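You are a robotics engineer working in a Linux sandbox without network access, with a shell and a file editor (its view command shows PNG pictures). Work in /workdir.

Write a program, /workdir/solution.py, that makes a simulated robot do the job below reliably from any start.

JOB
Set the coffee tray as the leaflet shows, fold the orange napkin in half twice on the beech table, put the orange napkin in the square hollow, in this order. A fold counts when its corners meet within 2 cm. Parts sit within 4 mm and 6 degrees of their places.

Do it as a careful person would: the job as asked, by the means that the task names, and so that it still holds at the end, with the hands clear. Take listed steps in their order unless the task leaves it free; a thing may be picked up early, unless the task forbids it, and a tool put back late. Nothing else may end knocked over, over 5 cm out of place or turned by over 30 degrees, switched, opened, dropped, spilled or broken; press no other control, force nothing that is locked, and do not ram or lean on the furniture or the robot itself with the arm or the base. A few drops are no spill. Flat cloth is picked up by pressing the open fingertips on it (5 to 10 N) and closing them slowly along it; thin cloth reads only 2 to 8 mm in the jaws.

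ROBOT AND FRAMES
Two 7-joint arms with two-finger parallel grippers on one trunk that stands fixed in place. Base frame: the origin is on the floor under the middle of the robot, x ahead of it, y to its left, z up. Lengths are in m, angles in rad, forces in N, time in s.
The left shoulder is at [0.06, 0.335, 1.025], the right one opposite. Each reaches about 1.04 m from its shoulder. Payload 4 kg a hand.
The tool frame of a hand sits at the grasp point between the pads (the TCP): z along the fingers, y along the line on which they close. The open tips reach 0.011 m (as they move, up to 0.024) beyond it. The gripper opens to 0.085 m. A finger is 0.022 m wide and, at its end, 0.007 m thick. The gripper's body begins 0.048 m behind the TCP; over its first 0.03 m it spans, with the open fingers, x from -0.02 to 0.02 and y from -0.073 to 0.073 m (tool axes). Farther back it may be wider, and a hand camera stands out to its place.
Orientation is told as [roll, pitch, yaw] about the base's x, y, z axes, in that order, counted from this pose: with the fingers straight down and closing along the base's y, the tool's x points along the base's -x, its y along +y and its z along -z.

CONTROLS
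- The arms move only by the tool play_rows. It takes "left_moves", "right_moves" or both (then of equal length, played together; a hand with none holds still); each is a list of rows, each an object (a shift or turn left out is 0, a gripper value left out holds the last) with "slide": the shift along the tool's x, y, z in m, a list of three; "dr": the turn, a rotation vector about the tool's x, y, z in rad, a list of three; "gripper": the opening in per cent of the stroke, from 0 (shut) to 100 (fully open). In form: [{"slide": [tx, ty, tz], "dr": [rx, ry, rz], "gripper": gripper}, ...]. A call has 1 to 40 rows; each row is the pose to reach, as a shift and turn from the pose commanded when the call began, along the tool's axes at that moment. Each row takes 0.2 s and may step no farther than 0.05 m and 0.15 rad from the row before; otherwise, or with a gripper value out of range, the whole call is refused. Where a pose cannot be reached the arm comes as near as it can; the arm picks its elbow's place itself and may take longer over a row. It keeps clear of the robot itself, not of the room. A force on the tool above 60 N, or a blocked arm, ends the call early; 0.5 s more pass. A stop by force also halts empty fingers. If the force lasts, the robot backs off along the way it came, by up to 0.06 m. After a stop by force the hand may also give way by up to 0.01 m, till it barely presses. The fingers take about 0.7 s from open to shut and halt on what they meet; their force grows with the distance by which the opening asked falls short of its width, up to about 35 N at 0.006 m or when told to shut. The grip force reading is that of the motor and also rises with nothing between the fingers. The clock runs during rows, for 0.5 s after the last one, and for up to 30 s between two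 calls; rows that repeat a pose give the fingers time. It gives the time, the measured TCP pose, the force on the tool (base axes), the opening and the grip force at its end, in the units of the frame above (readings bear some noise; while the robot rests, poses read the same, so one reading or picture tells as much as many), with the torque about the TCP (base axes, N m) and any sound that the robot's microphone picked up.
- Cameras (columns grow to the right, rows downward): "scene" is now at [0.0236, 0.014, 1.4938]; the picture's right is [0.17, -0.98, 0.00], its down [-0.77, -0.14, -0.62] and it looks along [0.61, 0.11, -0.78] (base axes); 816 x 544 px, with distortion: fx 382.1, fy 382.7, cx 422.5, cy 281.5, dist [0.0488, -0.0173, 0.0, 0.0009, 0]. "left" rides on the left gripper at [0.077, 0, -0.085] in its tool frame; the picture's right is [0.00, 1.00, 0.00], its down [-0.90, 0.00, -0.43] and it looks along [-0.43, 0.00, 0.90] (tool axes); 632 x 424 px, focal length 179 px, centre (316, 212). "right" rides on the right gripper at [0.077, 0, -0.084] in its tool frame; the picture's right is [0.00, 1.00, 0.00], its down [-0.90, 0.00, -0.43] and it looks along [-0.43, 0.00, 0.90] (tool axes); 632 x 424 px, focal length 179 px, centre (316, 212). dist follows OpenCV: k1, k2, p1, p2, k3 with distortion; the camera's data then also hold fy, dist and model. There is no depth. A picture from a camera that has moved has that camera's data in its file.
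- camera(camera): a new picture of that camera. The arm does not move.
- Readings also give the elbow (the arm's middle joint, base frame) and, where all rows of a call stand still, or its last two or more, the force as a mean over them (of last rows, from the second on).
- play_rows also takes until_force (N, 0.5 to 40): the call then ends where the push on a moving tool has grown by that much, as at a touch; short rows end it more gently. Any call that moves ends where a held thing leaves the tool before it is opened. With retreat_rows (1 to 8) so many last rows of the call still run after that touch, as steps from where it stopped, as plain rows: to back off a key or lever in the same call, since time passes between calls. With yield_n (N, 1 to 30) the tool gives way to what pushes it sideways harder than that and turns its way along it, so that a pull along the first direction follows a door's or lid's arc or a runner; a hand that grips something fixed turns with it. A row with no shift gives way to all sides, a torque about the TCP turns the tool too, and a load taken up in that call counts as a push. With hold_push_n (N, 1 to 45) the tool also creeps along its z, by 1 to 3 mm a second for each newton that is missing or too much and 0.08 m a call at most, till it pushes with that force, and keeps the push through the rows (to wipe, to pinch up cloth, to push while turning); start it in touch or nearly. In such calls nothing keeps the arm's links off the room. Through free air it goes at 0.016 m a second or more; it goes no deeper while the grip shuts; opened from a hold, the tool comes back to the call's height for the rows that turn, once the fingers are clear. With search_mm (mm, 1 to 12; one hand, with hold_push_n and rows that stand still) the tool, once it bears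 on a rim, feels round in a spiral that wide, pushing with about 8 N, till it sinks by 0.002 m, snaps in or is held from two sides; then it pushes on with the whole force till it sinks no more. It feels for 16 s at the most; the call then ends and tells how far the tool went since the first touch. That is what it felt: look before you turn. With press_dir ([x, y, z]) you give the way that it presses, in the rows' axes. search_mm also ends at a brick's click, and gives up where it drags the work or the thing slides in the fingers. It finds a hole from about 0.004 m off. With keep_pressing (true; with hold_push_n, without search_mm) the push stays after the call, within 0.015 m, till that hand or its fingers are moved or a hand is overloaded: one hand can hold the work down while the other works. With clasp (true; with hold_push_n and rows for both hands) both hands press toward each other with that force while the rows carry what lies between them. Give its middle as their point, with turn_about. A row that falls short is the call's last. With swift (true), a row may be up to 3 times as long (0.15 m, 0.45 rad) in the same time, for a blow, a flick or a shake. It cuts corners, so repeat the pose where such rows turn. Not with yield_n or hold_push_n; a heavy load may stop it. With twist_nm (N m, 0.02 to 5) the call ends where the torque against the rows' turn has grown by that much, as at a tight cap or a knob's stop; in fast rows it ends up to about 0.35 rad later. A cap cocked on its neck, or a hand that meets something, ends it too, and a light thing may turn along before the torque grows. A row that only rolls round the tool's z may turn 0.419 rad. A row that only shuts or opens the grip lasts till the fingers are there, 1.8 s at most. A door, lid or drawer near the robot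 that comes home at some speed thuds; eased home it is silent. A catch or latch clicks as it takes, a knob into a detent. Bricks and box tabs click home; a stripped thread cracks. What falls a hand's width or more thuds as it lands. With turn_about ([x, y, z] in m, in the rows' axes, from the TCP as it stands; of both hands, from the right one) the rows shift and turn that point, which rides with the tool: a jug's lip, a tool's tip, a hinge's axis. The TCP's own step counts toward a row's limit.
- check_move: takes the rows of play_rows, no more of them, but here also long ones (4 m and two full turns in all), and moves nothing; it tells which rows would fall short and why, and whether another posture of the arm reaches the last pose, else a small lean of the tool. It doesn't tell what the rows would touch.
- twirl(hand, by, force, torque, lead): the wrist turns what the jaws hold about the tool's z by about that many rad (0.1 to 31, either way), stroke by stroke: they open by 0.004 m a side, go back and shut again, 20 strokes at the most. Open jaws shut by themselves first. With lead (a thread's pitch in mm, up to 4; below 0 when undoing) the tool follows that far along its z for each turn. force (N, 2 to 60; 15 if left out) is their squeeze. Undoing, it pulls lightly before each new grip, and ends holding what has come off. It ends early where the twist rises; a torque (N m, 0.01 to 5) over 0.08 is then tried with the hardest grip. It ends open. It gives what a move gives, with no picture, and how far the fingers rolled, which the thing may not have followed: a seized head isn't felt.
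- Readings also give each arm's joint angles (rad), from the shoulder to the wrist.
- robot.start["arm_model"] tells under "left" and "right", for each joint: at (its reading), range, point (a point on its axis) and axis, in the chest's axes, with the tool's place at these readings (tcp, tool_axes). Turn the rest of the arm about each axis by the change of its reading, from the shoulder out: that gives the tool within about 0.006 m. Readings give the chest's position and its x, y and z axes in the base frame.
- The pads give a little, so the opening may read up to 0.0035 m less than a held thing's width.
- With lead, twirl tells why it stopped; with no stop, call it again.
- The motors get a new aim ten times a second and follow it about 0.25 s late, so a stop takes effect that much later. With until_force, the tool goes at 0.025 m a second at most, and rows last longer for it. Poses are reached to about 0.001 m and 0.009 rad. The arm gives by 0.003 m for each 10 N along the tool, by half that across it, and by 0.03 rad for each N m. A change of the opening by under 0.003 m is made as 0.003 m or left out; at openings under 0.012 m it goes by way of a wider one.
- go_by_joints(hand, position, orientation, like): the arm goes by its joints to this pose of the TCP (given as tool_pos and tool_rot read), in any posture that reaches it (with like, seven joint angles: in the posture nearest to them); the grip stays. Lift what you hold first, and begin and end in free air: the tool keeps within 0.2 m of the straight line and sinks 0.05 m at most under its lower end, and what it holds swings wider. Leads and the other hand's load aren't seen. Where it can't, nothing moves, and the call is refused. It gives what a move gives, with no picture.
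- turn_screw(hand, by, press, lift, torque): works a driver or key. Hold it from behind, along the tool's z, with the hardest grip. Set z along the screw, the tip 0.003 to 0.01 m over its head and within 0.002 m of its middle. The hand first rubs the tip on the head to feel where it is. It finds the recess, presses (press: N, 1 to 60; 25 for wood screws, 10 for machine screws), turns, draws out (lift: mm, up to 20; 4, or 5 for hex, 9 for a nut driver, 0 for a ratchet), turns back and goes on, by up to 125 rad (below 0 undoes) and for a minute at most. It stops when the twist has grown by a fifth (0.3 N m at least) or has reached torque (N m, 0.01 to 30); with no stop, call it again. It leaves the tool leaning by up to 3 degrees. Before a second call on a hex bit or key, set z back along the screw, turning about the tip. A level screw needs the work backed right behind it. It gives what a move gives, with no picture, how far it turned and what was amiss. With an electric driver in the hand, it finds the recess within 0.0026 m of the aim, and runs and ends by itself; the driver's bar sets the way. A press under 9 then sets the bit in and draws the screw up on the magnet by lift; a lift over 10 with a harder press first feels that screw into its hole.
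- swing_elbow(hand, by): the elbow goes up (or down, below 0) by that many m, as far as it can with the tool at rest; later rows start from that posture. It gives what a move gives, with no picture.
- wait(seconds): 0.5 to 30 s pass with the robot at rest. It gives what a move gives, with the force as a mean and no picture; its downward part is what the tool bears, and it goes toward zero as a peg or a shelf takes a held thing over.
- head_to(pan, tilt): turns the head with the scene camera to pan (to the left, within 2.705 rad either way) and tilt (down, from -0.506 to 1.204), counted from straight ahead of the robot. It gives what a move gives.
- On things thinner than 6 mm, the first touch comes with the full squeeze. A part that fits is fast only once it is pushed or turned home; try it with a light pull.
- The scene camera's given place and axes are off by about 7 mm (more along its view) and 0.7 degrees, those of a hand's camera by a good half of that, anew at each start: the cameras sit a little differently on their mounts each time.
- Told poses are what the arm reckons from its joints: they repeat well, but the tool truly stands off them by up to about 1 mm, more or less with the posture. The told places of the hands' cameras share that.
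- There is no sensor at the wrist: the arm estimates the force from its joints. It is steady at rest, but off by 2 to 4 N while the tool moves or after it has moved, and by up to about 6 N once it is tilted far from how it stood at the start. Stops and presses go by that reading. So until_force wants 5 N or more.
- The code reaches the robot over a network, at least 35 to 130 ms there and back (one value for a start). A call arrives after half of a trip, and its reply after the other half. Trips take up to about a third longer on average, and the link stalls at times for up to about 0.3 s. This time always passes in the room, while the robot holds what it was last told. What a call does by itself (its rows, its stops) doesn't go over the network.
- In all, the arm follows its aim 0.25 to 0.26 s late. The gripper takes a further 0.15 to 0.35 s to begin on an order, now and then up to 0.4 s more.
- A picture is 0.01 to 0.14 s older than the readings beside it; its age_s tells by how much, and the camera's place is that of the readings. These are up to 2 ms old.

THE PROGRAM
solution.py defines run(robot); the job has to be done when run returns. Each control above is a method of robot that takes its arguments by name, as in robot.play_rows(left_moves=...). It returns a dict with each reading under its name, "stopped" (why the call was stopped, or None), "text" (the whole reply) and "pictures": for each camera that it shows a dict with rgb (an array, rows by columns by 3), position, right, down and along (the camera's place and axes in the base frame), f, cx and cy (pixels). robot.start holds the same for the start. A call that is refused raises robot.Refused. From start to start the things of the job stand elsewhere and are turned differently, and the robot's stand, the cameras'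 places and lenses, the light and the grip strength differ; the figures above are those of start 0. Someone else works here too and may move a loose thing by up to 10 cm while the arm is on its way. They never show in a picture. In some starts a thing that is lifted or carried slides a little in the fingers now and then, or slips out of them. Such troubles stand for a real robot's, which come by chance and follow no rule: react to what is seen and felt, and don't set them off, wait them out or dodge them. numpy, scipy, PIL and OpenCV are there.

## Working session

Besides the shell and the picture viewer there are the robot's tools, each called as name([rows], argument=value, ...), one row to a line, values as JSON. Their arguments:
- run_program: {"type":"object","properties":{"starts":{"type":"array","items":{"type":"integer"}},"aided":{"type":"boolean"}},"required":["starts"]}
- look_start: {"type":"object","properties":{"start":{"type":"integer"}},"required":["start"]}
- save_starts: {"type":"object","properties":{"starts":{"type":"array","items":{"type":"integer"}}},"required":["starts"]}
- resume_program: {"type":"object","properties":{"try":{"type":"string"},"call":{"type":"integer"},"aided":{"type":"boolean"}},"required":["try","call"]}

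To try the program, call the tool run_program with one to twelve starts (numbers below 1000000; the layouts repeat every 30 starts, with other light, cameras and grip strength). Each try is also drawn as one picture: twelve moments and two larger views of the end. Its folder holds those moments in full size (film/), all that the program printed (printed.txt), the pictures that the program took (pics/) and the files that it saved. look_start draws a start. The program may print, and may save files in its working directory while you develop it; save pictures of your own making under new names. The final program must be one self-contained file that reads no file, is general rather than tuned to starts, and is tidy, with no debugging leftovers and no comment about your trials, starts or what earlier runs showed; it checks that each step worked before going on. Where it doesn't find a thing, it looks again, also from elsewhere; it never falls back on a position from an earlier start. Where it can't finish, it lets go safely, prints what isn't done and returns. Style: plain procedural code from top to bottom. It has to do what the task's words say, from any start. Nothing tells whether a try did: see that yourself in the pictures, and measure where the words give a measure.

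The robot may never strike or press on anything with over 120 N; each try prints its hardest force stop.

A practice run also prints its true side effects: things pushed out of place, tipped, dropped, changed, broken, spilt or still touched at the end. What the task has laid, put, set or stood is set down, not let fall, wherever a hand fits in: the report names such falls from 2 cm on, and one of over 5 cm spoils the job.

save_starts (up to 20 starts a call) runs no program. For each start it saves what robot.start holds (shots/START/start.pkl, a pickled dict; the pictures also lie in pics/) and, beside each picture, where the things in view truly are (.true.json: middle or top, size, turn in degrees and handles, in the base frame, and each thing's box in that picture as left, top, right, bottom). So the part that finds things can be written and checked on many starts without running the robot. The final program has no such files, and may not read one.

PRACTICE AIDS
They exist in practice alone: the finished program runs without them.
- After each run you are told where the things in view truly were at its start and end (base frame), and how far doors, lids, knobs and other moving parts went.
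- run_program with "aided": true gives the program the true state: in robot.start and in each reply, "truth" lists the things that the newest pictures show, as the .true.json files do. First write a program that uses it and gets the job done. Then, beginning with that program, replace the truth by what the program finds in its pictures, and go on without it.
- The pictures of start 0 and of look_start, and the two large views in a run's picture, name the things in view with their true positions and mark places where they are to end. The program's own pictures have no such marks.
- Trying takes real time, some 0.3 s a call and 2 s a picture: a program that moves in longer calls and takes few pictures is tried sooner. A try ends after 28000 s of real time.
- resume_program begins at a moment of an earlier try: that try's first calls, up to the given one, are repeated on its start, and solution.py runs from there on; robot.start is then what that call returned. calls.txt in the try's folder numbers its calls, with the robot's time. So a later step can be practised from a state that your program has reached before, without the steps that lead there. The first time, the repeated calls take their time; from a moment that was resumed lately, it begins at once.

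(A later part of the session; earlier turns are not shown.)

```bash
cd /workdir; python3 - <<'E'
import json,pickle,numpy as np
for s in range(30):
    th={}
    for c in ('scene','left','right'):
        for t in json.load(open(f'/workdir/shots/{s}/pics/000_{c}.true.json'))['things']: th[t['name']]=t
    if 'blue cup tray' not in th: 
        print(s,[(n[-6:],t['centre'][:2]) for n,t in th.items() if 'foot_top_z' in t and 'tray' not in n]);continue
    b=th['blue cup tray']; a=np.radians(b['yaw']+90); R=np.array([[np.cos(a),np.sin(a)],[-np.sin(a),np.cos(a)]])
    print(s,' '.join(f"{n[-4:]}{(R@(np.array(t['centre'][:2])-b['centre'][:2])*1000).round().astype(int).tolist()}" for n,t in th.items() if 'foot_top_z' in t and 'tray' not in n).replace(', ',','))
E
cat > solution.py <<'E'
import numpy as np, pickle, time
from scipy.spatial.transform import Rotation as Rot
R0=np.diag([-1.,1.,-1.])
def rot(r=0,p=0,y=0): return Rot.from_euler('xyz',[r,p,y]).as_matrix()@R0
def run(robot):
    S={'r':robot.start}
    def pose(h): return np.array(S['r'][h+'_tool_pos']),rot(*S['r'][h+'_tool_rot'])
    def go(**goals):
        n=1
        for h,(p,R,g) in goals.items():
            p0,Ra=pose(h); n=max(n,int(np.linalg.norm(np.array(p)-p0)/0.04)+1,int(Rot.from_matrix(Ra.T@R).magnitude()/0.12)+1)
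        kw={}
        for h,(p,R,g) in goals.items():
            p0,Ra=pose(h); d=Ra.T@(np.array(p)-p0); w=Rot.from_matrix(Ra.T@R).as_rotvec()
            kw[h+'_moves']=[dict(slide=(d*(i+1)/n).tolist(),dr=(w*(i+1)/n).tolist(),gripper=g) for i in range(n)]
        t=time.time()
        S['r']=robot.play_rows(**kw); print(time.time()-t,S['r']['text'],list(S['r']['pictures']),list(S['r']))
    pics={}
    def cam(n,c):
        t=time.time();r=robot.camera(camera=c); pics[n]=r['pictures'][c]; print(n,time.time()-t,list(r)); pics[n]['truth']=r.get('truth')
    go(left=([0.66,0.46,0.9],rot(0,0.44,0),100),right=([0.62,-0.17,0.88],rot(0,0.44,0),100))
    cam('parts','left');cam('tray','right')
    go(left=([0.62,0.46,0.85],rot(0,0,0),100),right=([0.76,-0.17,0.82],rot(0,0.0,0),100))
    cam('parts2','left');cam('tray2','right')
    go(left=([0.76,0.46,0.86],rot(0,0,0),100),right=([0.85,0.03,0.95],rot(0,-0.9,0),100))
    cam('parts3','left');cam('leaf','right')
    go(right=([0.93,0.08,0.92],rot(0,-1.1,0),100))
    cam('leaf2','right')
    go(left=([0.4,0.65,1.0],rot(0,0,0),100),right=([0.45,-0.5,1.0],rot(0,0,0),0))
    cam('scene','scene');cam('shut','right')
    pickle.dump(pics,open('pics.pkl','wb'))
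E
```

```text
0 lder[-60,-80]  cup[-60,5] dome[50,-79] bler[60,4] dish[75,85] weet[-76,86]  lid[0,85]
1 lder[-60,-80]  cup[-26,-11] dome[50,-80] bler[59,3] dish[75,85] weet[-75,85]  lid[-1,85]
2 lder[-61,-80]  cup[-60,5] dome[50,-81] bler[60,3] dish[74,84] weet[-75,85]  lid[0,85]
3 lder[-27,-81]  cup[-59,5] dome[50,-80] bler[61,2] dish[76,84] weet[-74,85]  lid[2,85] flet[399,-379]
4 lder[-60,-79]  cup[-59,5] dome[50,-81] bler[61,2] dish[76,85] weet[-74,85]  lid[1,85]
5 [('holder', [0.606, 0.367]), ('in cup', [0.646, 0.443]), ('r dome', [0.716, 0.361]), ('umbler', [0.73, 0.443]), ('t dish', [0.75, 0.524]), (' sweet', [0.6, 0.533]), ('sh lid', [0.675, 0.529])]
6 lder[-60,-80]  cup[-40,-3] dome[50,-79] bler[60,3] dish[75,86] weet[-75,84]  lid[0,85]
7 lder[-60,-80]  cup[-60,5] dome[50,-80] bler[60,3] dish[75,85] weet[-75,85]  lid[0,85]
8 lder[-59,-81]  cup[-69,-5] dome[51,-80] bler[60,3] dish[75,85] weet[-76,84]  lid[-1,84]
9 lder[-60,-80]  cup[-51,-14] dome[50,-80] bler[60,3] dish[75,85] weet[-75,85]  lid[-1,85]
10 lder[-78,-87]  cup[-60,4] dome[51,-80] bler[60,3] dish[75,86] weet[-76,84]  lid[-1,85]
11 lder[-61,-80]  cup[-72,-2] dome[50,-81] bler[60,3] dish[75,85] weet[-74,85]  lid[0,85]
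12 lder[-60,-79]  cup[-74,-8] dome[50,-80] bler[61,3] dish[76,85] weet[-74,86]  lid[1,85]
13 lder[-60,-80]  cup[-60,5] dome[50,-81] bler[60,2] dish[75,85] weet[-75,84]  lid[0,85]
14 lder[-60,-80]  cup[-35,-2] dome[50,-80] bler[60,3] dish[75,85] weet[-75,85]  lid[0,86]
15 lder[-60,-79]  cup[-60,5] dome[50,-80] bler[60,3] dish[76,85] weet[-75,86]  lid[0,85]
16 lder[-29,-90]  cup[-23,-1] dome[49,-81] bler[60,3] dish[75,85] weet[-76,84]  lid[0,84]
17 lder[-31,-83]  cup[-80,24] dome[50,-80] bler[60,4] dish[74,86] weet[-76,85]  lid[-1,85]
18 lder[-32,-71]  cup[-60,4] dome[50,-81] bler[60,3] dish[75,84] weet[-75,85]  lid[0,84]
19 lder[-60,-80]  cup[-39,1] dome[49,-80] bler[60,3] dish[75,85] weet[-75,85]  lid[0,85]
20 [('holder', [0.643, 0.331]), ('in cup', [0.62, 0.42]), ('r dome', [0.742, 0.354]), ('umbler', [0.739, 0.437]), ('t dish', [0.74, 0.521]), (' sweet', [0.592, 0.496]), ('sh lid', [0.666, 0.508])]
21 lder[-59,-80]  cup[-45,0] dome[51,-80] bler[61,4] dish[75,86] weet[-75,85]  lid[-1,85]
22 lder[-34,-88]  cup[-60,5] dome[50,-81] bler[60,2] dish[76,84] weet[-74,85]  lid[1,85]
23 lder[-46,-75]  cup[-60,5] dome[50,-80] bler[60,3] dish[76,85] weet[-75,86]  lid[0,85]
24 lder[-60,-80]  cup[-15,-2] dome[50,-81] bler[60,2] dish[76,84] weet[-74,85]  lid[1,85]
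25 [('holder', [0.604, 0.371]), ('in cup', [0.611, 0.446]), ('r dome', [0.731, 0.376]), ('umbler', [0.731, 0.459]), ('t dish', [0.735, 0.543]), (' sweet', [0.586, 0.524]), ('sh lid', [0.661, 0.533])]
26 lder[-60,-80]  cup[-60,5] dome[50,-80] bler[60,4] dish[74,85] weet[-76,85]  lid[0,85]
27 lder[-60,-79]  cup[-60,5] dome[50,-80] bler[60,4] dish[75,85] weet[-75,85]  lid[-1,86]
28 lder[-60,-80]  cup[-78,7] dome[50,-80] bler[60,3] dish[75,85] weet[-76,84]  lid[0,84]
29 lder[-61,-80]  cup[-16,13] dome[49,-81] bler[60,3] dish[75,85] weet[-75,86]  lid[0,85]
```

run_program(starts=[0], aided=true)

```text
start 0: the program ran to its end; ended at 15 s after 14 calls; force stops 0; side effects: none; picture: runs/003_start0/film.png
truly, at the start (base frame, m): copper cup holder middle [0.625, 0.381, 0.763], turned -91.0 degrees; porcelain cup middle [0.626, 0.466, 0.765], turned -91.0 degrees; copper dome middle [0.735, 0.38, 0.763], turned -91.0 degrees; teal tumbler middle [0.746, 0.463, 0.781], turned -91.0 degrees; brass sweet dish middle [0.762, 0.544, 0.761], turned -91.0 degrees; pink sweet middle [0.612, 0.547, 0.752], turned -91.0 degrees; brass dish lid middle [0.687, 0.545, 0.76], turned -91.0 degrees; orange napkin middle [0.672, 0.165, 0.762], its own corners [[0.668, 0.162, 0.74], [0.771, 0.199, 0.741], [0.711, 0.127, 0.783], [0.548, 0.16, 0.741]], 22% lying open; beech table top [0.88, 0.13, 0.74], turned -90.0 degrees; square hollow top [0.632, -0.17, 0.748], turned -90.0 degrees; blue cup tray middle [0.686, 0.46, 0.747], turned -91.0 degrees; walnut coffee tray middle [0.68, -0.17, 0.748], turned -90.0 degrees
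truly, at the end (base frame, m): copper cup holder middle [0.625, 0.381, 0.763], turned -91.0 degrees; porcelain cup middle [0.626, 0.466, 0.765], turned -91.0 degrees; copper dome middle [0.735, 0.38, 0.763], turned -91.0 degrees; teal tumbler middle [0.746, 0.463, 0.781], turned -91.0 degrees; brass sweet dish middle [0.762, 0.544, 0.761], turned -91.0 degrees; pink sweet middle [0.612, 0.547, 0.752], turned -91.0 degrees; brass dish lid middle [0.687, 0.545, 0.76], turned -91.0 degrees; orange napkin middle [0.672, 0.165, 0.762], its own corners [[0.668, 0.162, 0.74], [0.771, 0.199, 0.741], [0.711, 0.127, 0.783], [0.548, 0.16, 0.741]], 22% lying open; beech table top [0.88, 0.13, 0.74], turned -90.0 degrees; square hollow top [0.632, -0.17, 0.748], turned -90.0 degrees; tomato mill crank middle [0.38, -0.798, 0.937], turned to 0.0 degrees (shut 0.0, open 360.0); blue cup tray middle [0.686, 0.46, 0.747], turned -91.0 degrees
truly, parts that move: tomato mill crank turns from 0 (shut) to 360 (open) degrees: 0 at the start, 0 to 0 on the way, 0 at the end
1.094, -0.002]
right_ft_force: [0.6, 0.2, 0.3]
right_wrist_torque: [-0.06, 0.07, -0.25]
right_width: 0.0851
right_gripper_force: 0.1
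right_joint angles: [0.668, 1.365, 0.421, 0.374, 0.485, 0.595, 2.079]
right_elbow: [0.3869, -0.079, 1.1081]
right joints allow a turn about the tool's z of: [5.411, -1.047]
chest position: [-0.0, 0.0001, 1.0247]
chest axes: [[1.0, 0.0, 0.0], [0.0, 1.0, 0.0], [0.0, 0.0, 1.0]]
head pan, tilt: [0.175, 0.897] [] ['stopped', 'text', 'clock', 'left_tool_pos', 'left_tool_rot', 'left_ft_force', 'left_wrist_torque', 'left_width', 'left_gripper_force', 'left_joint angles', 'left_elbow', 'right_tool_pos', 'right_tool_rot', 'right_ft_force', 'right_wrist_torque', 'right_width', 'right_gripper_force', 'right_joint angles', 'right_elbow', "right joints allow a turn about the tool's z of", 'chest position', 'chest axes', 'head pan, tilt', 'truth', 'pictures']
leaf2 1.141801118850708 ['stopped', 'text', 'taken', 'truth', 'pictures']
8.031294584274292 clock: 14.4
left_tool_pos: [0.3996, 0.649, 0.9993]
left_tool_rot: [0.001, 0.0, 0.0]
left_ft_force: [0.0, 0.7, -1.5]
left_wrist_torque: [-0.03, 0.01, -0.02]
left_width: 0.0851
left_gripper_force: 0.2
left_joint angles: [-0.276, 0.469, 0.74, 1.51, -0.323, 1.286, -2.087]
left_elbow: [0.245, 0.39, 1.398]
right_tool_pos: [0.4521, -0.5017, 0.9978]
right_tool_rot: [-0.004, -0.007, 0.002]
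right_ft_force: [-0.7, 0.8, -0.5]
right_wrist_torque: [-0.2, -0.1, -0.05]
right_width: 0.0
right_gripper_force: 25.2
right_joint angles: [-1.157, 0.611, -1.223, 1.602, 0.592, 1.342, 2.998]
right_elbow: [0.146, -0.5502, 1.373]
left joints allow a turn about the tool's z of: [6.283, -1.571]
right joints allow a turn about the tool's z of: [6.283, -0.524]
chest position: [-0.0, 0.0001, 1.0247]
chest axes: [[1.0, 0.0, 0.0], [0.0, 1.0, 0.0], [0.0, 0.0, 1.0]]
head pan, tilt: [0.175, 0.897] [] ['stopped', 'text', 'clock', 'left_tool_pos', 'left_tool_rot', 'left_ft_force', 'left_wrist_torque', 'left_width', 'left_gripper_force', 'left_joint angles', 'left_elbow', 'right_tool_pos', 'right_tool_rot', 'right_ft_force', 'right_wrist_torque', 'right_width', 'right_gripper_force', 'right_joint angles', 'right_elbow', "left joints allow a turn about the tool's z of", "right joints allow a turn about the tool's z of", 'chest position', 'chest axes', 'head pan, tilt', 'truth', 'pictures']
scene 3.6130826473236084 ['stopped', 'text', 'taken', 'truth', 'pictures']
shut 1.5877349376678467 ['stopped', 'text', 'taken', 'truth', 'pictures']
```

```bash
cd /workdir; ls -R runs/003_start0; cat runs/003_start0/calls.txt; grep -E "^[0-9.]+ clock|^(parts|tray|leaf)" runs/003_start0/printed.txt | cut -c1-60; python3 - <<'E'
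import pickle,cv2,numpy as np
p=pickle.load(open('runs/003_start0/pics.pkl','rb'))
g=lambda n:p[n]['rgb'][::-1,::-1,::-1]
cv2.imwrite('tmp/a.png',np.vstack([np.hstack([g('parts'),g('parts2'),g('parts3')]),np.hstack([g('tray'),g('tray2'),g('shut')])]))
cv2.imwrite('tmp/b.png',cv2.resize(g('leaf2'),None,fx=2.5,fy=2.5,interpolation=cv2.INTER_CUBIC))
E
```

```text
runs/003_start0:
calls.txt
film
film.png
pics
pics.pkl
printed.txt
solution.py

runs/003_start0/film:
00_0s.png
01_0s.png
02_7s.png
03_7s.png
04_7s.png
05_14s.png
06_14s.png
07_15s.png
08_15s.png
09_15s.png
10_15s.png
11_15s.png

runs/003_start0/pics:
000_left.json
000_left.png
000_right.json
000_right.png
000_scene.json
000_scene.png
002_left.json
002_left.png
003_right.json
003_right.png
005_left.json
005_left.png
006_right.json
006_right.png
009_left.json
009_left.png
010_right.json
010_right.png
012_right.json
012_right.png
015_scene.json
015_scene.png
016_right.json
016_right.png
1 2.3 s play_rows
2 2.4 s camera
3 2.5 s camera
4 4.5 s play_rows
5 4.6 s camera
6 4.7 s camera
7 7.3 s play_rows
8 7.5 s camera
9 7.6 s camera
10 9.0 s play_rows
11 9.1 s camera
12 14.4 s play_rows
13 14.5 s camera
14 14.7 s camera
3.637917995452881 clock: 2.3
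parts 1.7089691162109375 ['stopped', 'text', 'taken', 'truth
tray 1.4315524101257324 ['stopped', 'text', 'taken', 'truth'
2.8043463230133057 clock: 4.5
parts2 1.5314202308654785 ['stopped', 'text', 'taken', 'trut
tray2 1.2282192707061768 ['stopped', 'text', 'taken', 'truth
4.197589635848999 clock: 7.3
parts3 2.5124542713165283 ['stopped', 'text', 'taken', 'trut
leaf 1.9361016750335693 ['stopped', 'text', 'taken', 'truth'
2.002342700958252 clock: 9.0
leaf2 1.141801118850708 ['stopped', 'text', 'taken', 'truth'
8.031294584274292 clock: 14.4
```

View /workdir/tmp/a.png

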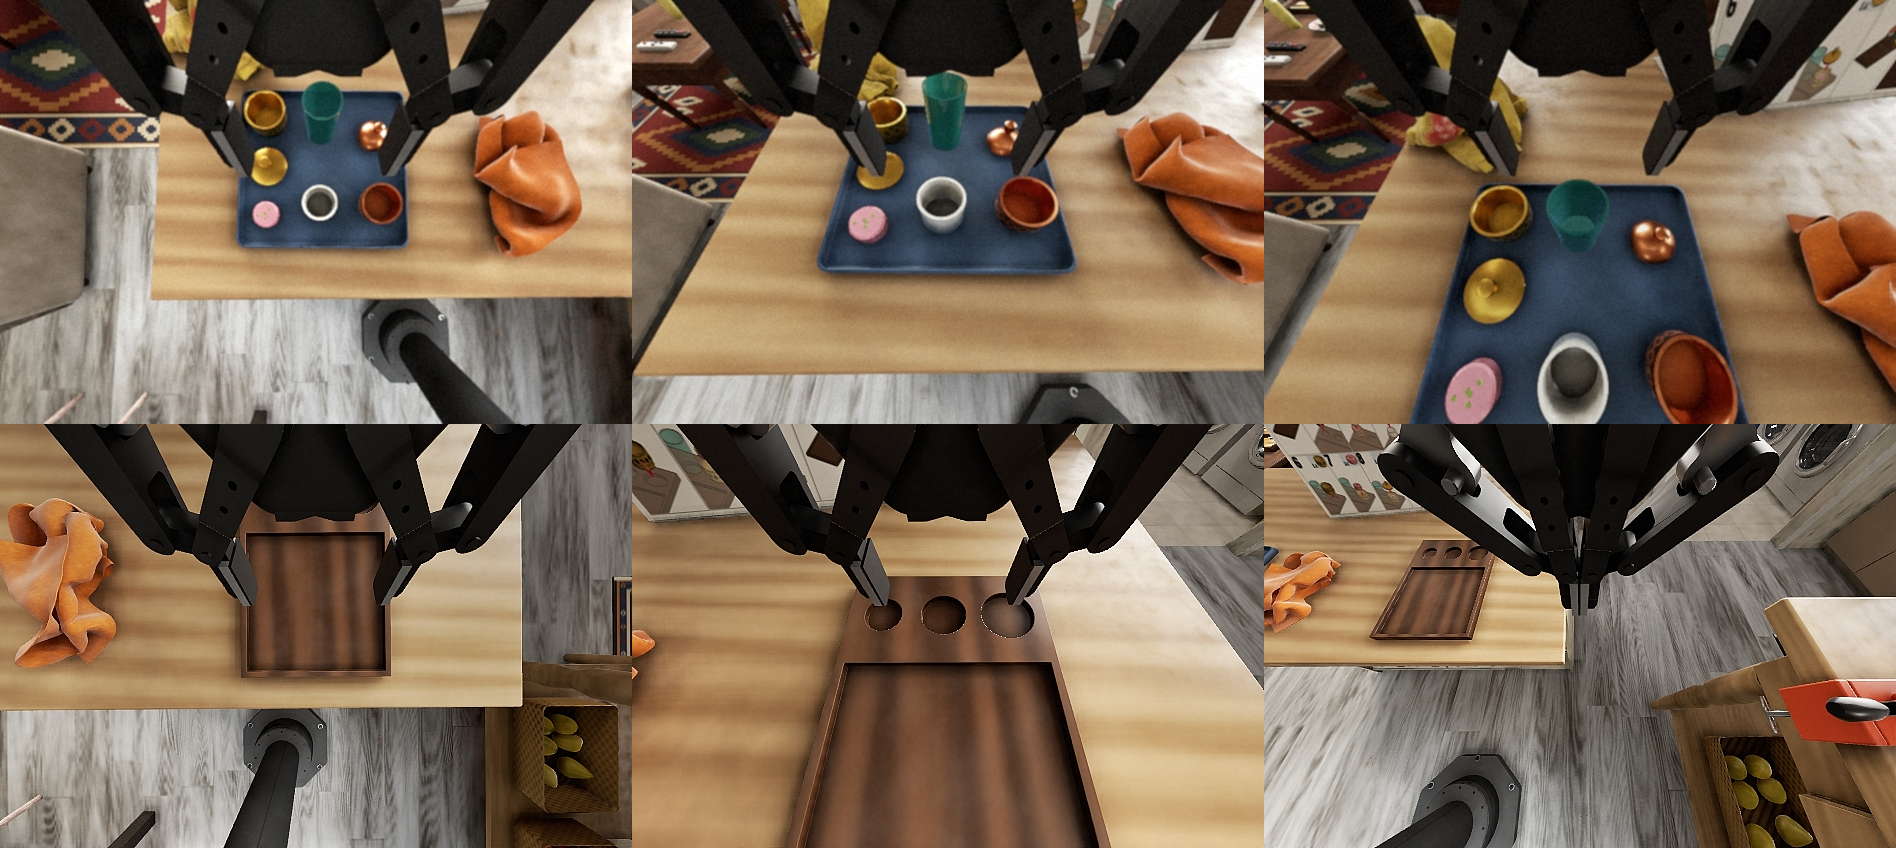

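View /workdir/tmp/b.png

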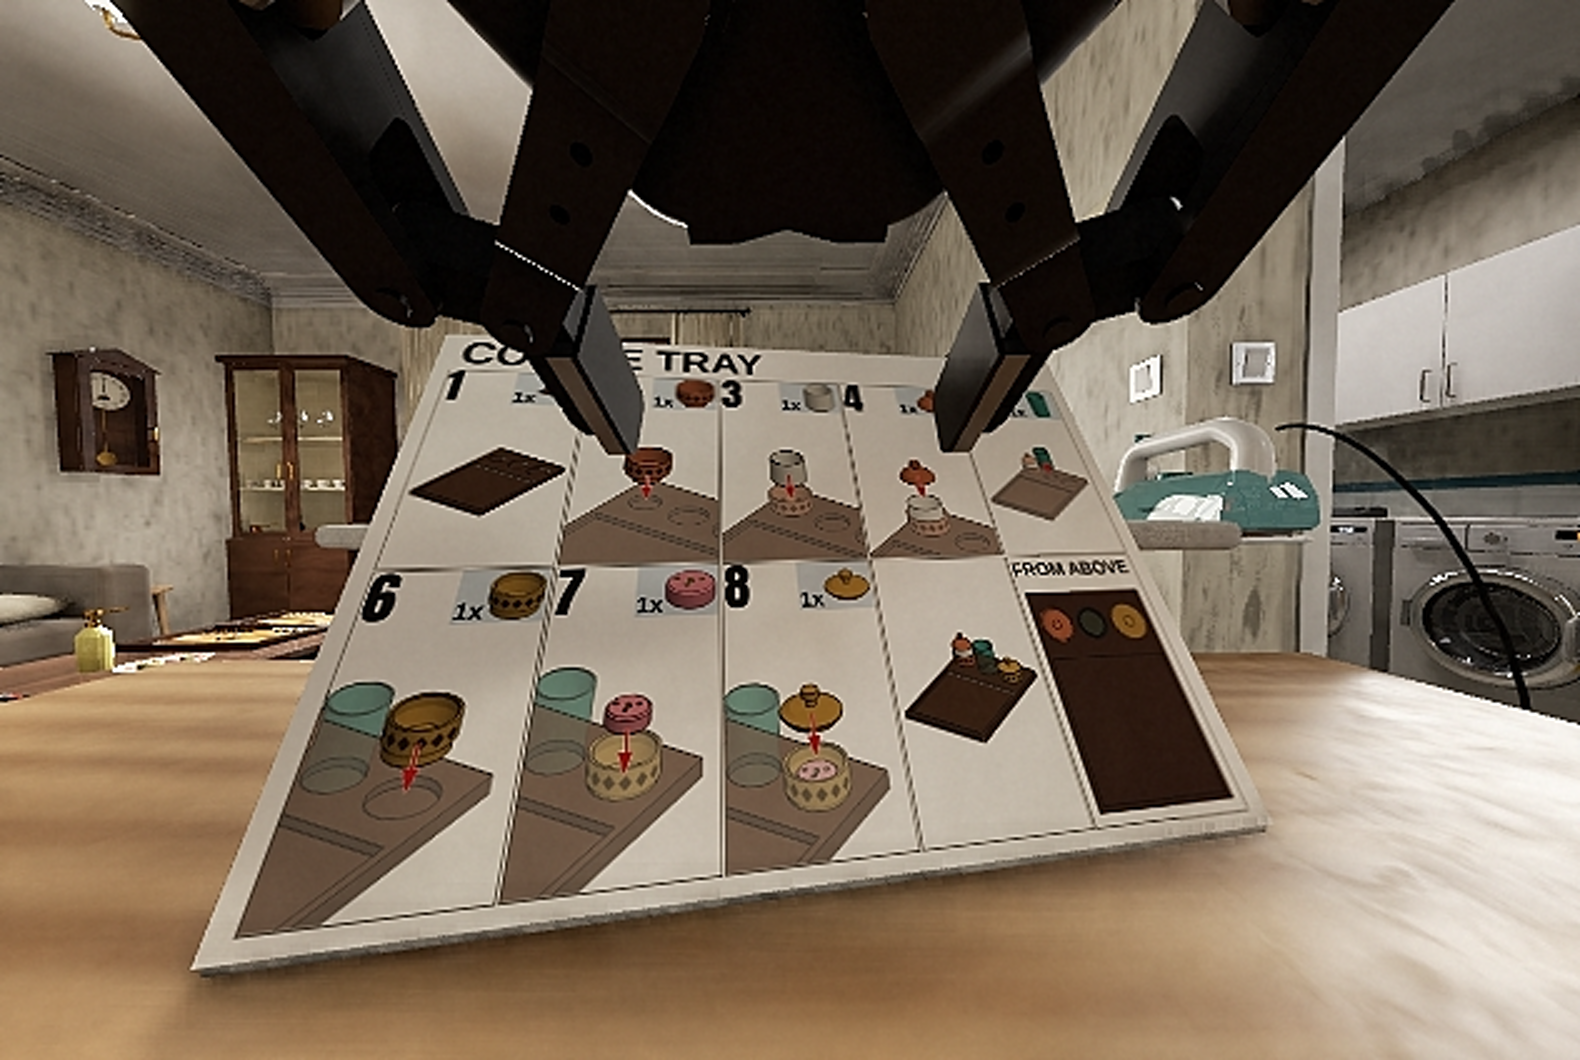

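```bash
cd /workdir; mkdir -p src; cat > src/x_lib.py <<'E'
import numpy as np, pickle, time, cv2
from scipy.spatial.transform import Rotation as Rot
R0=np.diag([-1.,1.,-1.])
S={}
PICS={}
def rot(r=0,p=0,y=0): return Rot.from_euler('xyz',[r,p,y]).as_matrix()@R0
def pose(h): return np.array(S['r'][h+'_tool_pos']),rot(*S['r'][h+'_tool_rot'])
def init(robot): S['robot']=robot; S['r']=robot.start
def nap(r=None):
    for t in (r or S['r']).get('truth') or []:
        if 'napkin' in t['name']: return t
def report(tag,hs):
    r=S['r']
    print(f"[{r['clock']}] {tag} {time.time()-S['t']:.1f}s",*[f"{h} p{r[h+'_tool_pos']} r{r[h+'_tool_rot']} F{r[h+'_ft_force']} w{r[h+'_width']} g{r[h+'_gripper_force']}" for h in hs],r['stopped'],[l for l in r['text'].split('\n') if not l.startswith(('left','right','chest','head','clock'))])
def play(rows,**kw):
    S['t']=time.time()
    S['r']=S['robot'].play_rows(**{h+'_moves':v for h,v in rows.items()},**kw); report('play',list(rows))
def go(step=0.04,opts={},nmin=1,**goals):
    n=nmin
    for h,(p,R,g) in goals.items():
        p0,Ra=pose(h); n=max(n,int(np.linalg.norm(np.array(p)-p0)/step)+1,int(Rot.from_matrix(Ra.T@R).magnitude()/0.13)+1)
    n=min(n,40)
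    kw={}
    for h,(p,R,g) in goals.items():
        p0,Ra=pose(h); d=Ra.T@(np.array(p)-p0); w=Rot.from_matrix(Ra.T@R).as_rotvec()
        kw[h]=[dict(slide=(d*(i+1)/n).tolist(),dr=(w*(i+1)/n).tolist(),**({} if g is None else dict(gripper=g))) for i in range(n)]
    play(kw,**opts)
def cam(n,c):
    r=S['robot'].camera(camera=c); PICS[n]=r['pictures'][c]; PICS[n]['truth']=r.get('truth'); PICS[n]['state']={k:v for k,v in S['r'].items() if k not in('pictures','truth')}
    t=nap(r)
    if t: print(n,t['own_corners'],t.get('lies_open'),{k:v for k,v in t.items() if k not in ('own_corners','lies_open','name','box','corners')})
    pickle.dump(PICS,open('pics.pkl','wb'))
    return t
E
cat > src/x1.py <<'E'
def run(robot):
    init(robot)
    go(left=([0.565,0.16,0.85],rot(0,0,0),50),right=([0.45,-0.35,1.0],rot(0,0,0),100))
    cam('a0','left')
    go(left=([0.565,0.16,0.74],rot(0,0,0),50),step=0.01,opts=dict(until_force=6))
    cam('a1','left')
    play({'left':[dict(gripper=g) for g in (50,40,30,20,10,0,0)]},hold_push_n=7)
    cam('a2','left')
    go(left=([0.6,0.16,0.9],rot(0,0,0),0))
    cam('a3','left');cam('s3','scene')
    go(left=([0.62,0.14,1.25],rot(0,0,0),0),right=([0.55,-0.15,1.0],rot(0,-1.2,1.0),100))
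    cam('a4','left');cam('s4','scene');cam('r4','right')
    go(left=([0.8,0.14,1.15],rot(0,-0.5,0),0))
    go(left=([0.7,0.14,0.9],rot(0,-0.3,0),0),step=0.02)
    cam('s5','scene');cam('r5','right')
    go(left=([0.5,0.14,0.78],rot(0,-0.3,0),0),step=0.02)
    cam('s6','scene');cam('r6','right')
E
cat src/x_lib.py src/x1.py > solution.py
cat > tmp/mont.py <<'E'
import pickle,cv2,numpy as np,sys,glob
d=sys.argv[1]
if d.isdigit(): d=glob.glob(f'/workdir/runs/{int(d):03d}_*')[0]
p=pickle.load(open(d+'/pics.pkl','rb'))
names=sys.argv[2:] or list(p)
ims=[]
for n in names:
    im=p[n]['rgb'][:,:,::-1]
    im=im[::-1,::-1] if im.shape[0]==424 else im[0:424,92:724]
    im=im.copy(); cv2.putText(im,n,(5,25),0,0.8,(0,255,0),2); ims.append(im)
while len(ims)%3: ims.append(ims[0]*0)
cv2.imwrite('/workdir/tmp/a.jpg',np.vstack([np.hstack(ims[i:i+3]) for i in range(0,len(ims),3)]))
E
```

```text
(no output)
```

run_program(starts=[0], aided=true)

```text
start 0: the program ran to its end; ended at 23 s after 20 calls; force stops 0; side effects: guest napkin is still touched; picture: runs/004_start0/film.png
truly, at the start (base frame, m): copper cup holder middle [0.625, 0.381, 0.763], turned -91.0 degrees; porcelain cup middle [0.626, 0.466, 0.765], turned -91.0 degrees; copper dome middle [0.735, 0.38, 0.763], turned -91.0 degrees; teal tumbler middle [0.746, 0.463, 0.781], turned -91.0 degrees; brass sweet dish middle [0.762, 0.544, 0.761], turned -91.0 degrees; pink sweet middle [0.612, 0.547, 0.752], turned -91.0 degrees; brass dish lid middle [0.687, 0.545, 0.76], turned -91.0 degrees; orange napkin middle [0.672, 0.165, 0.762], its own corners [[0.668, 0.162, 0.74], [0.771, 0.199, 0.741], [0.711, 0.127, 0.783], [0.548, 0.16, 0.741]], 22% lying open; beech table top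 [0.88, 0.13, 0.74], turned -90.0 degrees; square hollow top [0.632, -0.17, 0.748], turned -90.0 degrees; blue cup tray middle [0.686, 0.46, 0.747], turned -91.0 degrees; walnut coffee tray middle [0.68, -0.17, 0.748], turned -90.0 degrees
truly, at the end (base frame, m): copper cup holder middle [0.625, 0.381, 0.763], turned -91.0 degrees; porcelain cup middle [0.626, 0.466, 0.765], turned -91.0 degrees; copper dome middle [0.735, 0.38, 0.763], turned -91.0 degrees; teal tumbler middle [0.746, 0.463, 0.781], turned -91.0 degrees; brass sweet dish middle [0.762, 0.544, 0.761], turned -91.0 degrees; pink sweet middle [0.612, 0.547, 0.752], turned -91.0 degrees; brass dish lid middle [0.687, 0.545, 0.76], turned -91.0 degrees; orange napkin middle [0.643, 0.155, 0.756], its own corners [[0.728, 0.112, 0.741], [0.75, 0.17, 0.741], [0.594, 0.068, 0.745], [0.601, 0.05, 0.741]], 27% lying open; beech table top [0.88, 0.13, 0.74], turned -90.0 degrees; square hollow top [0.632, -0.17, 0.748], turned -90.0 degrees; walnut coffee tray middle [0.68, -0.17, 0.748], turned -90.0 degrees; blue cup tray middle [0.686, 0.46, 0.747], turned -91.0 degrees
as asked; the commanded pose now lies on the row's line, as far along as the tool got"]
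a1 [[0.668, 0.162, 0.741], [0.771, 0.199, 0.741], [0.694, 0.123, 0.784], [0.548, 0.16, 0.741]] 0.22 {'centre': [0.67, 0.165, 0.759], 'top_z': 0.797}
[10.7] play 16.5s left p[0.5663, 0.1605, 0.7665] r[-0.004, -0.005, -0.002] F[-1.4, 2.1, 6.6] w0.0016 g21.7 None []
a2 [[0.668, 0.162, 0.741], [0.771, 0.199, 0.741], [0.693, 0.124, 0.784], [0.549, 0.149, 0.742]] 0.22 {'centre': [0.67, 0.165, 0.759], 'top_z': 0.796}
[12.3] play 8.9s left p[0.5999, 0.1595, 0.8963] r[0.003, 0.005, -0.002] F[-1.3, -0.5, -0.7] w0.0016 g21.8 None []
a3 [[0.666, 0.164, 0.741], [0.771, 0.2, 0.741], [0.633, 0.116, 0.782], [0.592, 0.195, 0.763]] 0.21 {'centre': [0.671, 0.156, 0.781], 'top_z': 0.897}
s3 [[0.666, 0.164, 0.741], [0.771, 0.2, 0.741], [0.634, 0.115, 0.782], [0.595, 0.196, 0.762]] 0.21 {'centre': [0.671, 0.157, 0.781], 'top_z': 0.897}
[15.1] play 14.1s left p[0.6105, 0.1476, 1.1099] r[0.0, -0.005, -0.004] F[-1.3, 0.0, 0.1] w0.0016 g21.5 right p[0.5169, -0.2165, 0.9999] r[0.201, -0.796, 0.533] F[-1.1, -0.5, 0.0] w0.0851 g0.1 None []
a4 [[0.661, 0.153, 0.777], [0.662, 0.172, 0.798], [0.569, 0.111, 1.019], [0.565, 0.177, 0.977]] 0.1 {'centre': [0.622, 0.151, 0.939], 'top_z': 1.111}
s4 [[0.642, 0.145, 0.775], [0.646, 0.162, 0.797], [0.57, 0.103, 1.019], [0.555, 0.172, 0.984]] 0.1 {'centre': [0.615, 0.15, 0.939], 'top_z': 1.111}
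r4 [[0.641, 0.139, 0.775], [0.649, 0.158, 0.797], [0.575, 0.096, 1.017], [0.563, 0.183, 0.978]] 0.1 {'centre': [0.616, 0.148, 0.939], 'top_z': 1.111}
[16.5] play 5.3s left p[0.6469, 0.1483, 1.1165] r[-0.004, -0.108, -0.004] F[-1.4, -0.1, -0.6] w0.0016 g20.6 None []
[19.5] play 16.8s left p[0.7006, 0.1398, 0.9003] r[0.003, -0.302, 0.0] F[-1.4, -0.4, -0.1] w0.0016 g20.8 None []
s5 [[0.737, 0.115, 0.741], [0.75, 0.17, 0.741], [0.701, 0.097, 0.791], [0.673, 0.11, 0.766]] 0.19 {'centre': [0.722, 0.161, 0.779], 'top_z': 0.905}
r5 [[0.737, 0.115, 0.741], [0.75, 0.17, 0.741], [0.702, 0.096, 0.791], [0.673, 0.107, 0.768]] 0.19 {'centre': [0.722, 0.161, 0.779], 'top_z': 0.905}
[22.8] play 20.0s left p[0.4988, 0.1409, 0.7803] r[0.002, -0.302, -0.002] F[0.8, -0.7, -0.4] w0.0016 g21.7 None []
s6 [[0.728, 0.112, 0.741], [0.75, 0.17, 0.741], [0.594, 0.068, 0.745], [0.601, 0.05, 0.741]] 0.27 {'centre': [0.643, 0.155, 0.756], 'top_z': 0.797}
r6 [[0.728, 0.112, 0.741], [0.75, 0.17, 0.741], [0.594, 0.068, 0.745], [0.601, 0.05, 0.741]] 0.27 {'centre': [0.643, 0.155, 0.756], 'top_z': 0.797}
```

```bash
cd /workdir; head -5 runs/004_start0/printed.txt; python3 tmp/mont.py 4
```

```text
[2.9] play 4.2s left p[0.5648, 0.1602, 0.8492] r[0.002, 0.0, 0.004] F[-1.5, 0.9, -0.6] w0.0429 g0.0 right p[0.4498, -0.3502, 0.9999] r[0.002, 0.0, 0.002] F[-2.4, 1.3, -0.2] w0.0851 g0.0 None []
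a0 [[0.668, 0.162, 0.74], [0.771, 0.199, 0.741], [0.711, 0.127, 0.783], [0.548, 0.16, 0.741]] 0.22 {'centre': [0.672, 0.165, 0.762], 'top_z': 0.797}
[7.4] play 14.6s left p[0.5655, 0.1596, 0.7652] r[0.0, -0.002, 0.002] F[-0.3, -1.0, 1.3] w0.0429 g0.4 stopped in row 10 (left hand): the force on the tool changed by as much as was asked; the commanded pose now lies on the row's line, as far along as the tool got ["stopped in row 10 (left hand): the force on the tool changed by as much as was asked; the commanded pose now lies on the row's line, as far along as the tool got"]
a1 [[0.668, 0.162, 0.741], [0.771, 0.199, 0.741], [0.694, 0.123, 0.784], [0.548, 0.16, 0.741]] 0.22 {'centre': [0.67, 0.165, 0.759], 'top_z': 0.797}
[10.7] play 16.5s left p[0.5663, 0.1605, 0.7665] r[-0.004, -0.005, -0.002] F[-1.4, 2.1, 6.6] w0.0016 g21.7 None []
```

View /workdir/tmp/a.jpg

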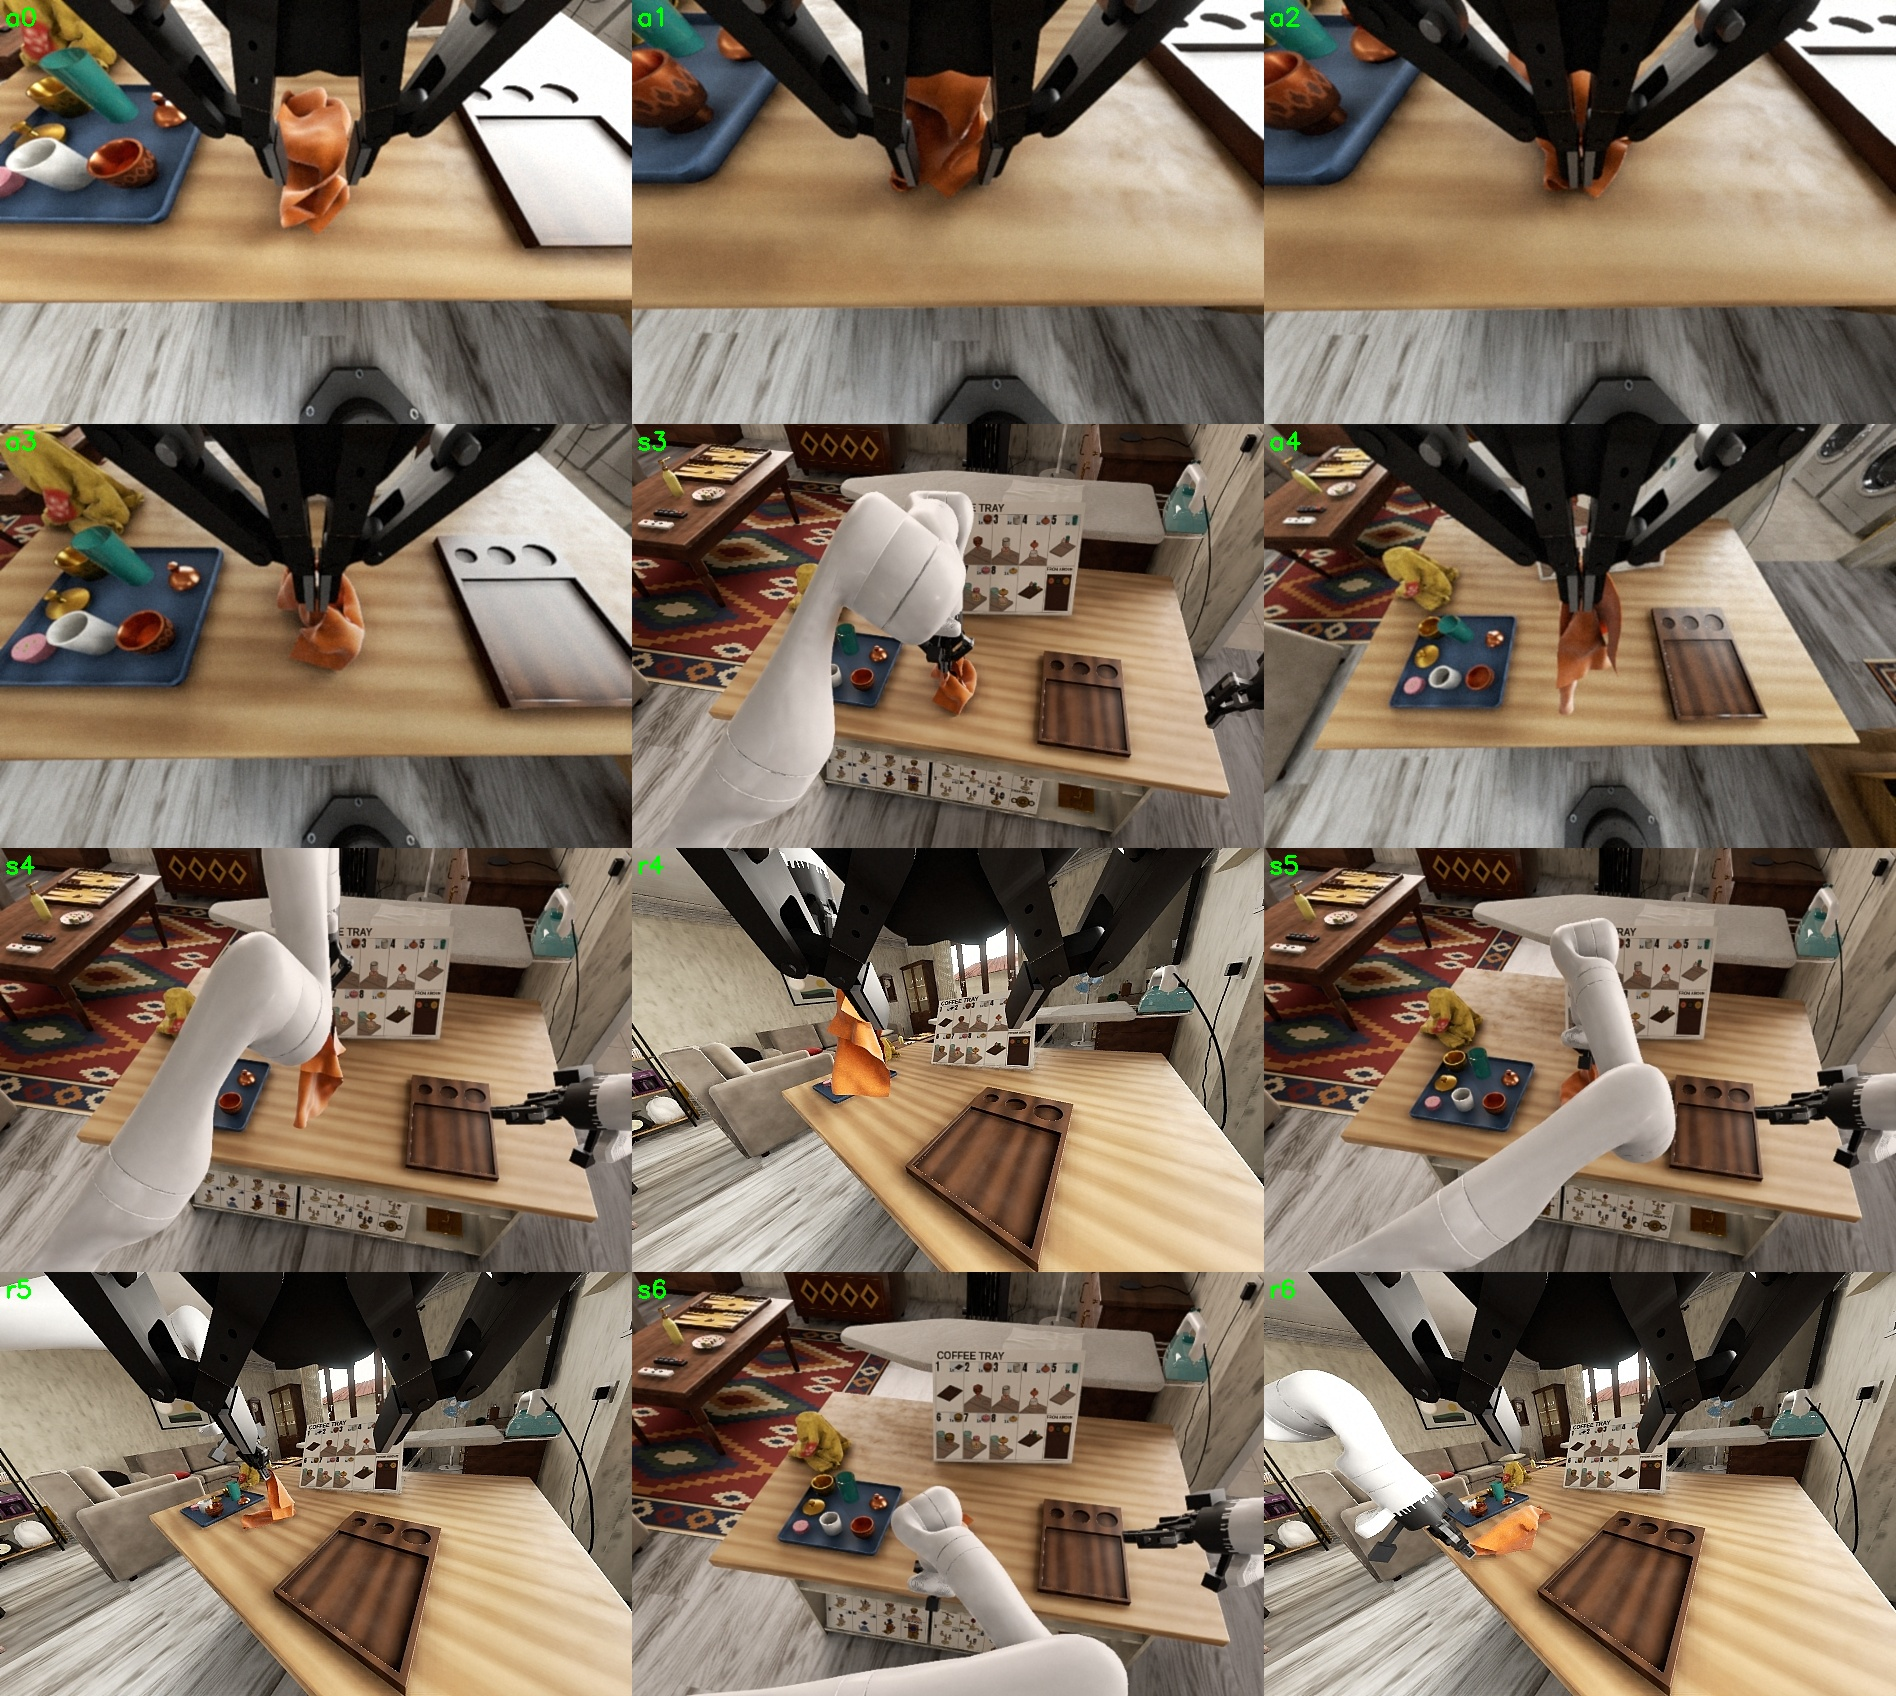

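```bash
cd /workdir; cat > tmp/col.py <<'E'
import pickle,cv2,numpy as np,json
rows=[]
for s in range(30):
    d=pickle.load(open(f'shots/{s}/start.pkl','rb'))
    out=[]
    for c in ('scene','left','right'):
        th={t['name']:t for t in json.load(open(f'shots/{s}/pics/000_{c}.true.json'))['things']}
        if 'orange napkin' not in th: out.append(' '*40);continue
        l,t,r,b=th['orange napkin']['box']
        im=cv2.GaussianBlur(d['pictures'][c]['rgb'].astype(np.float32),(0,0),0.8)[max(t-10,0):b+10,max(l-10,0):r+10]+1
        a=np.log(im[...,0]/im[...,1]); bb=np.log(im[...,1]/im[...,2]); ok=im[...,0]>90
        n=ok&(a>0.45); w=ok&(a<0.36)&(a>0.08)
        out.append(f"{c[0]} nap {np.percentile(a[n],[10,50,90]).round(2)} {np.median(bb[n]):.2f} tab {np.percentile(a[w],[10,50,90]).round(2)} {np.median(bb[w]):.2f}")
    if s%3==0: print(s,*out)
p=pickle.load(open('runs/004_start0/pics.pkl','rb'))
ims=[]
for n in ('a0','a3','s3'):
    im=cv2.GaussianBlur(p[n]['rgb'].astype(np.float32),(0,0),0.8)[:424,:632]+3
    L=np.log(im)
    a=L[...,0]-L[...,1]; b=L[...,1]-L[...,2]
    hue=(im[...,0]-im[...,1])/np.maximum(im[...,0]-im[...,2],10)
    ims.append(np.vstack([cv2.applyColorMap(np.clip(x*255,0,255).astype(np.uint8),cv2.COLORMAP_TURBO) for x in (a,hue)]))
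cv2.imwrite('tmp/a.jpg',np.hstack(ims))
E
python3 tmp/col.py
```

```text
0 s nap [0.49 0.65 0.86] 0.64 tab [0.22 0.28 0.33] 0.36 l nap [0.51 0.71 0.89] 0.78 tab [0.1  0.18 0.3 ] 0.25 r nap [0.49 0.64 0.81] 0.72 tab [0.17 0.24 0.31] 0.36
3 s nap [0.55 0.74 0.88] 0.85 tab [0.1  0.31 0.35] 0.41 l nap [0.53 0.72 0.87] 0.81 tab [0.18 0.23 0.32] 0.31 r nap [0.51 0.67 0.8 ] 0.87 tab [0.21 0.27 0.33] 0.39
6 s nap [0.5  0.64 0.87] 0.89 tab [0.17 0.23 0.32] 0.40 l nap [0.54 0.75 0.9 ] 0.97 tab [0.11 0.15 0.29] 0.23 r nap [0.49 0.6  0.82] 0.90 tab [0.11 0.25 0.33] 0.43
9 s nap [0.48 0.59 0.71] 0.76 tab [0.09 0.13 0.2 ] 0.27 l nap [0.51 0.64 0.75] 0.73 tab [0.09 0.14 0.22] 0.22 r nap [0.48 0.58 0.72] 0.72 tab [0.11 0.16 0.25] 0.29
12 s nap [0.52 0.73 0.92] 0.86 tab [0.2  0.26 0.33] 0.36 l nap [0.53 0.76 0.91] 0.96 tab [0.09 0.15 0.26] 0.25 r nap [0.49 0.63 0.82] 0.77 tab [0.14 0.22 0.29] 0.37
15 s nap [0.52 0.65 0.77] 0.73 tab [0.15 0.2  0.25] 0.32 l nap [0.56 0.71 0.87] 0.88 tab [0.1  0.14 0.26] 0.20 r nap [0.48 0.57 0.7 ] 0.65 tab [0.12 0.17 0.25] 0.33
18 s nap [0.49 0.61 0.81] 0.80 tab [0.18 0.23 0.3 ] 0.40 l nap [0.51 0.75 0.93] 0.95 tab [0.09 0.13 0.28] 0.22 r nap [0.47 0.56 0.8 ] 0.82 tab [0.16 0.2  0.29] 0.39
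21 s nap [0.49 0.6  0.75] 0.72 tab [0.13 0.19 0.27] 0.30 l nap [0.51 0.71 0.9 ] 0.84 tab [0.11 0.16 0.3 ] 0.20 r nap [0.46 0.5  0.73] 0.68 tab [0.09 0.16 0.27] 0.31
24 s nap [0.49 0.64 0.81] 0.72 tab [0.14 0.19 0.28] 0.32 l nap [0.5  0.65 0.8 ] 0.79 tab [0.09 0.12 0.28] 0.21 r nap [0.46 0.52 0.73] 0.60 tab [0.11 0.16 0.28] 0.30
27 s nap [0.5  0.65 0.84] 0.82 tab [0.18 0.24 0.32] 0.42 l nap [0.49 0.69 0.85] 0.84 tab [0.12 0.15 0.29] 0.29 r nap [0.46 0.57 0.78] 0.80 tab [0.11 0.19 0.29] 0.39
```

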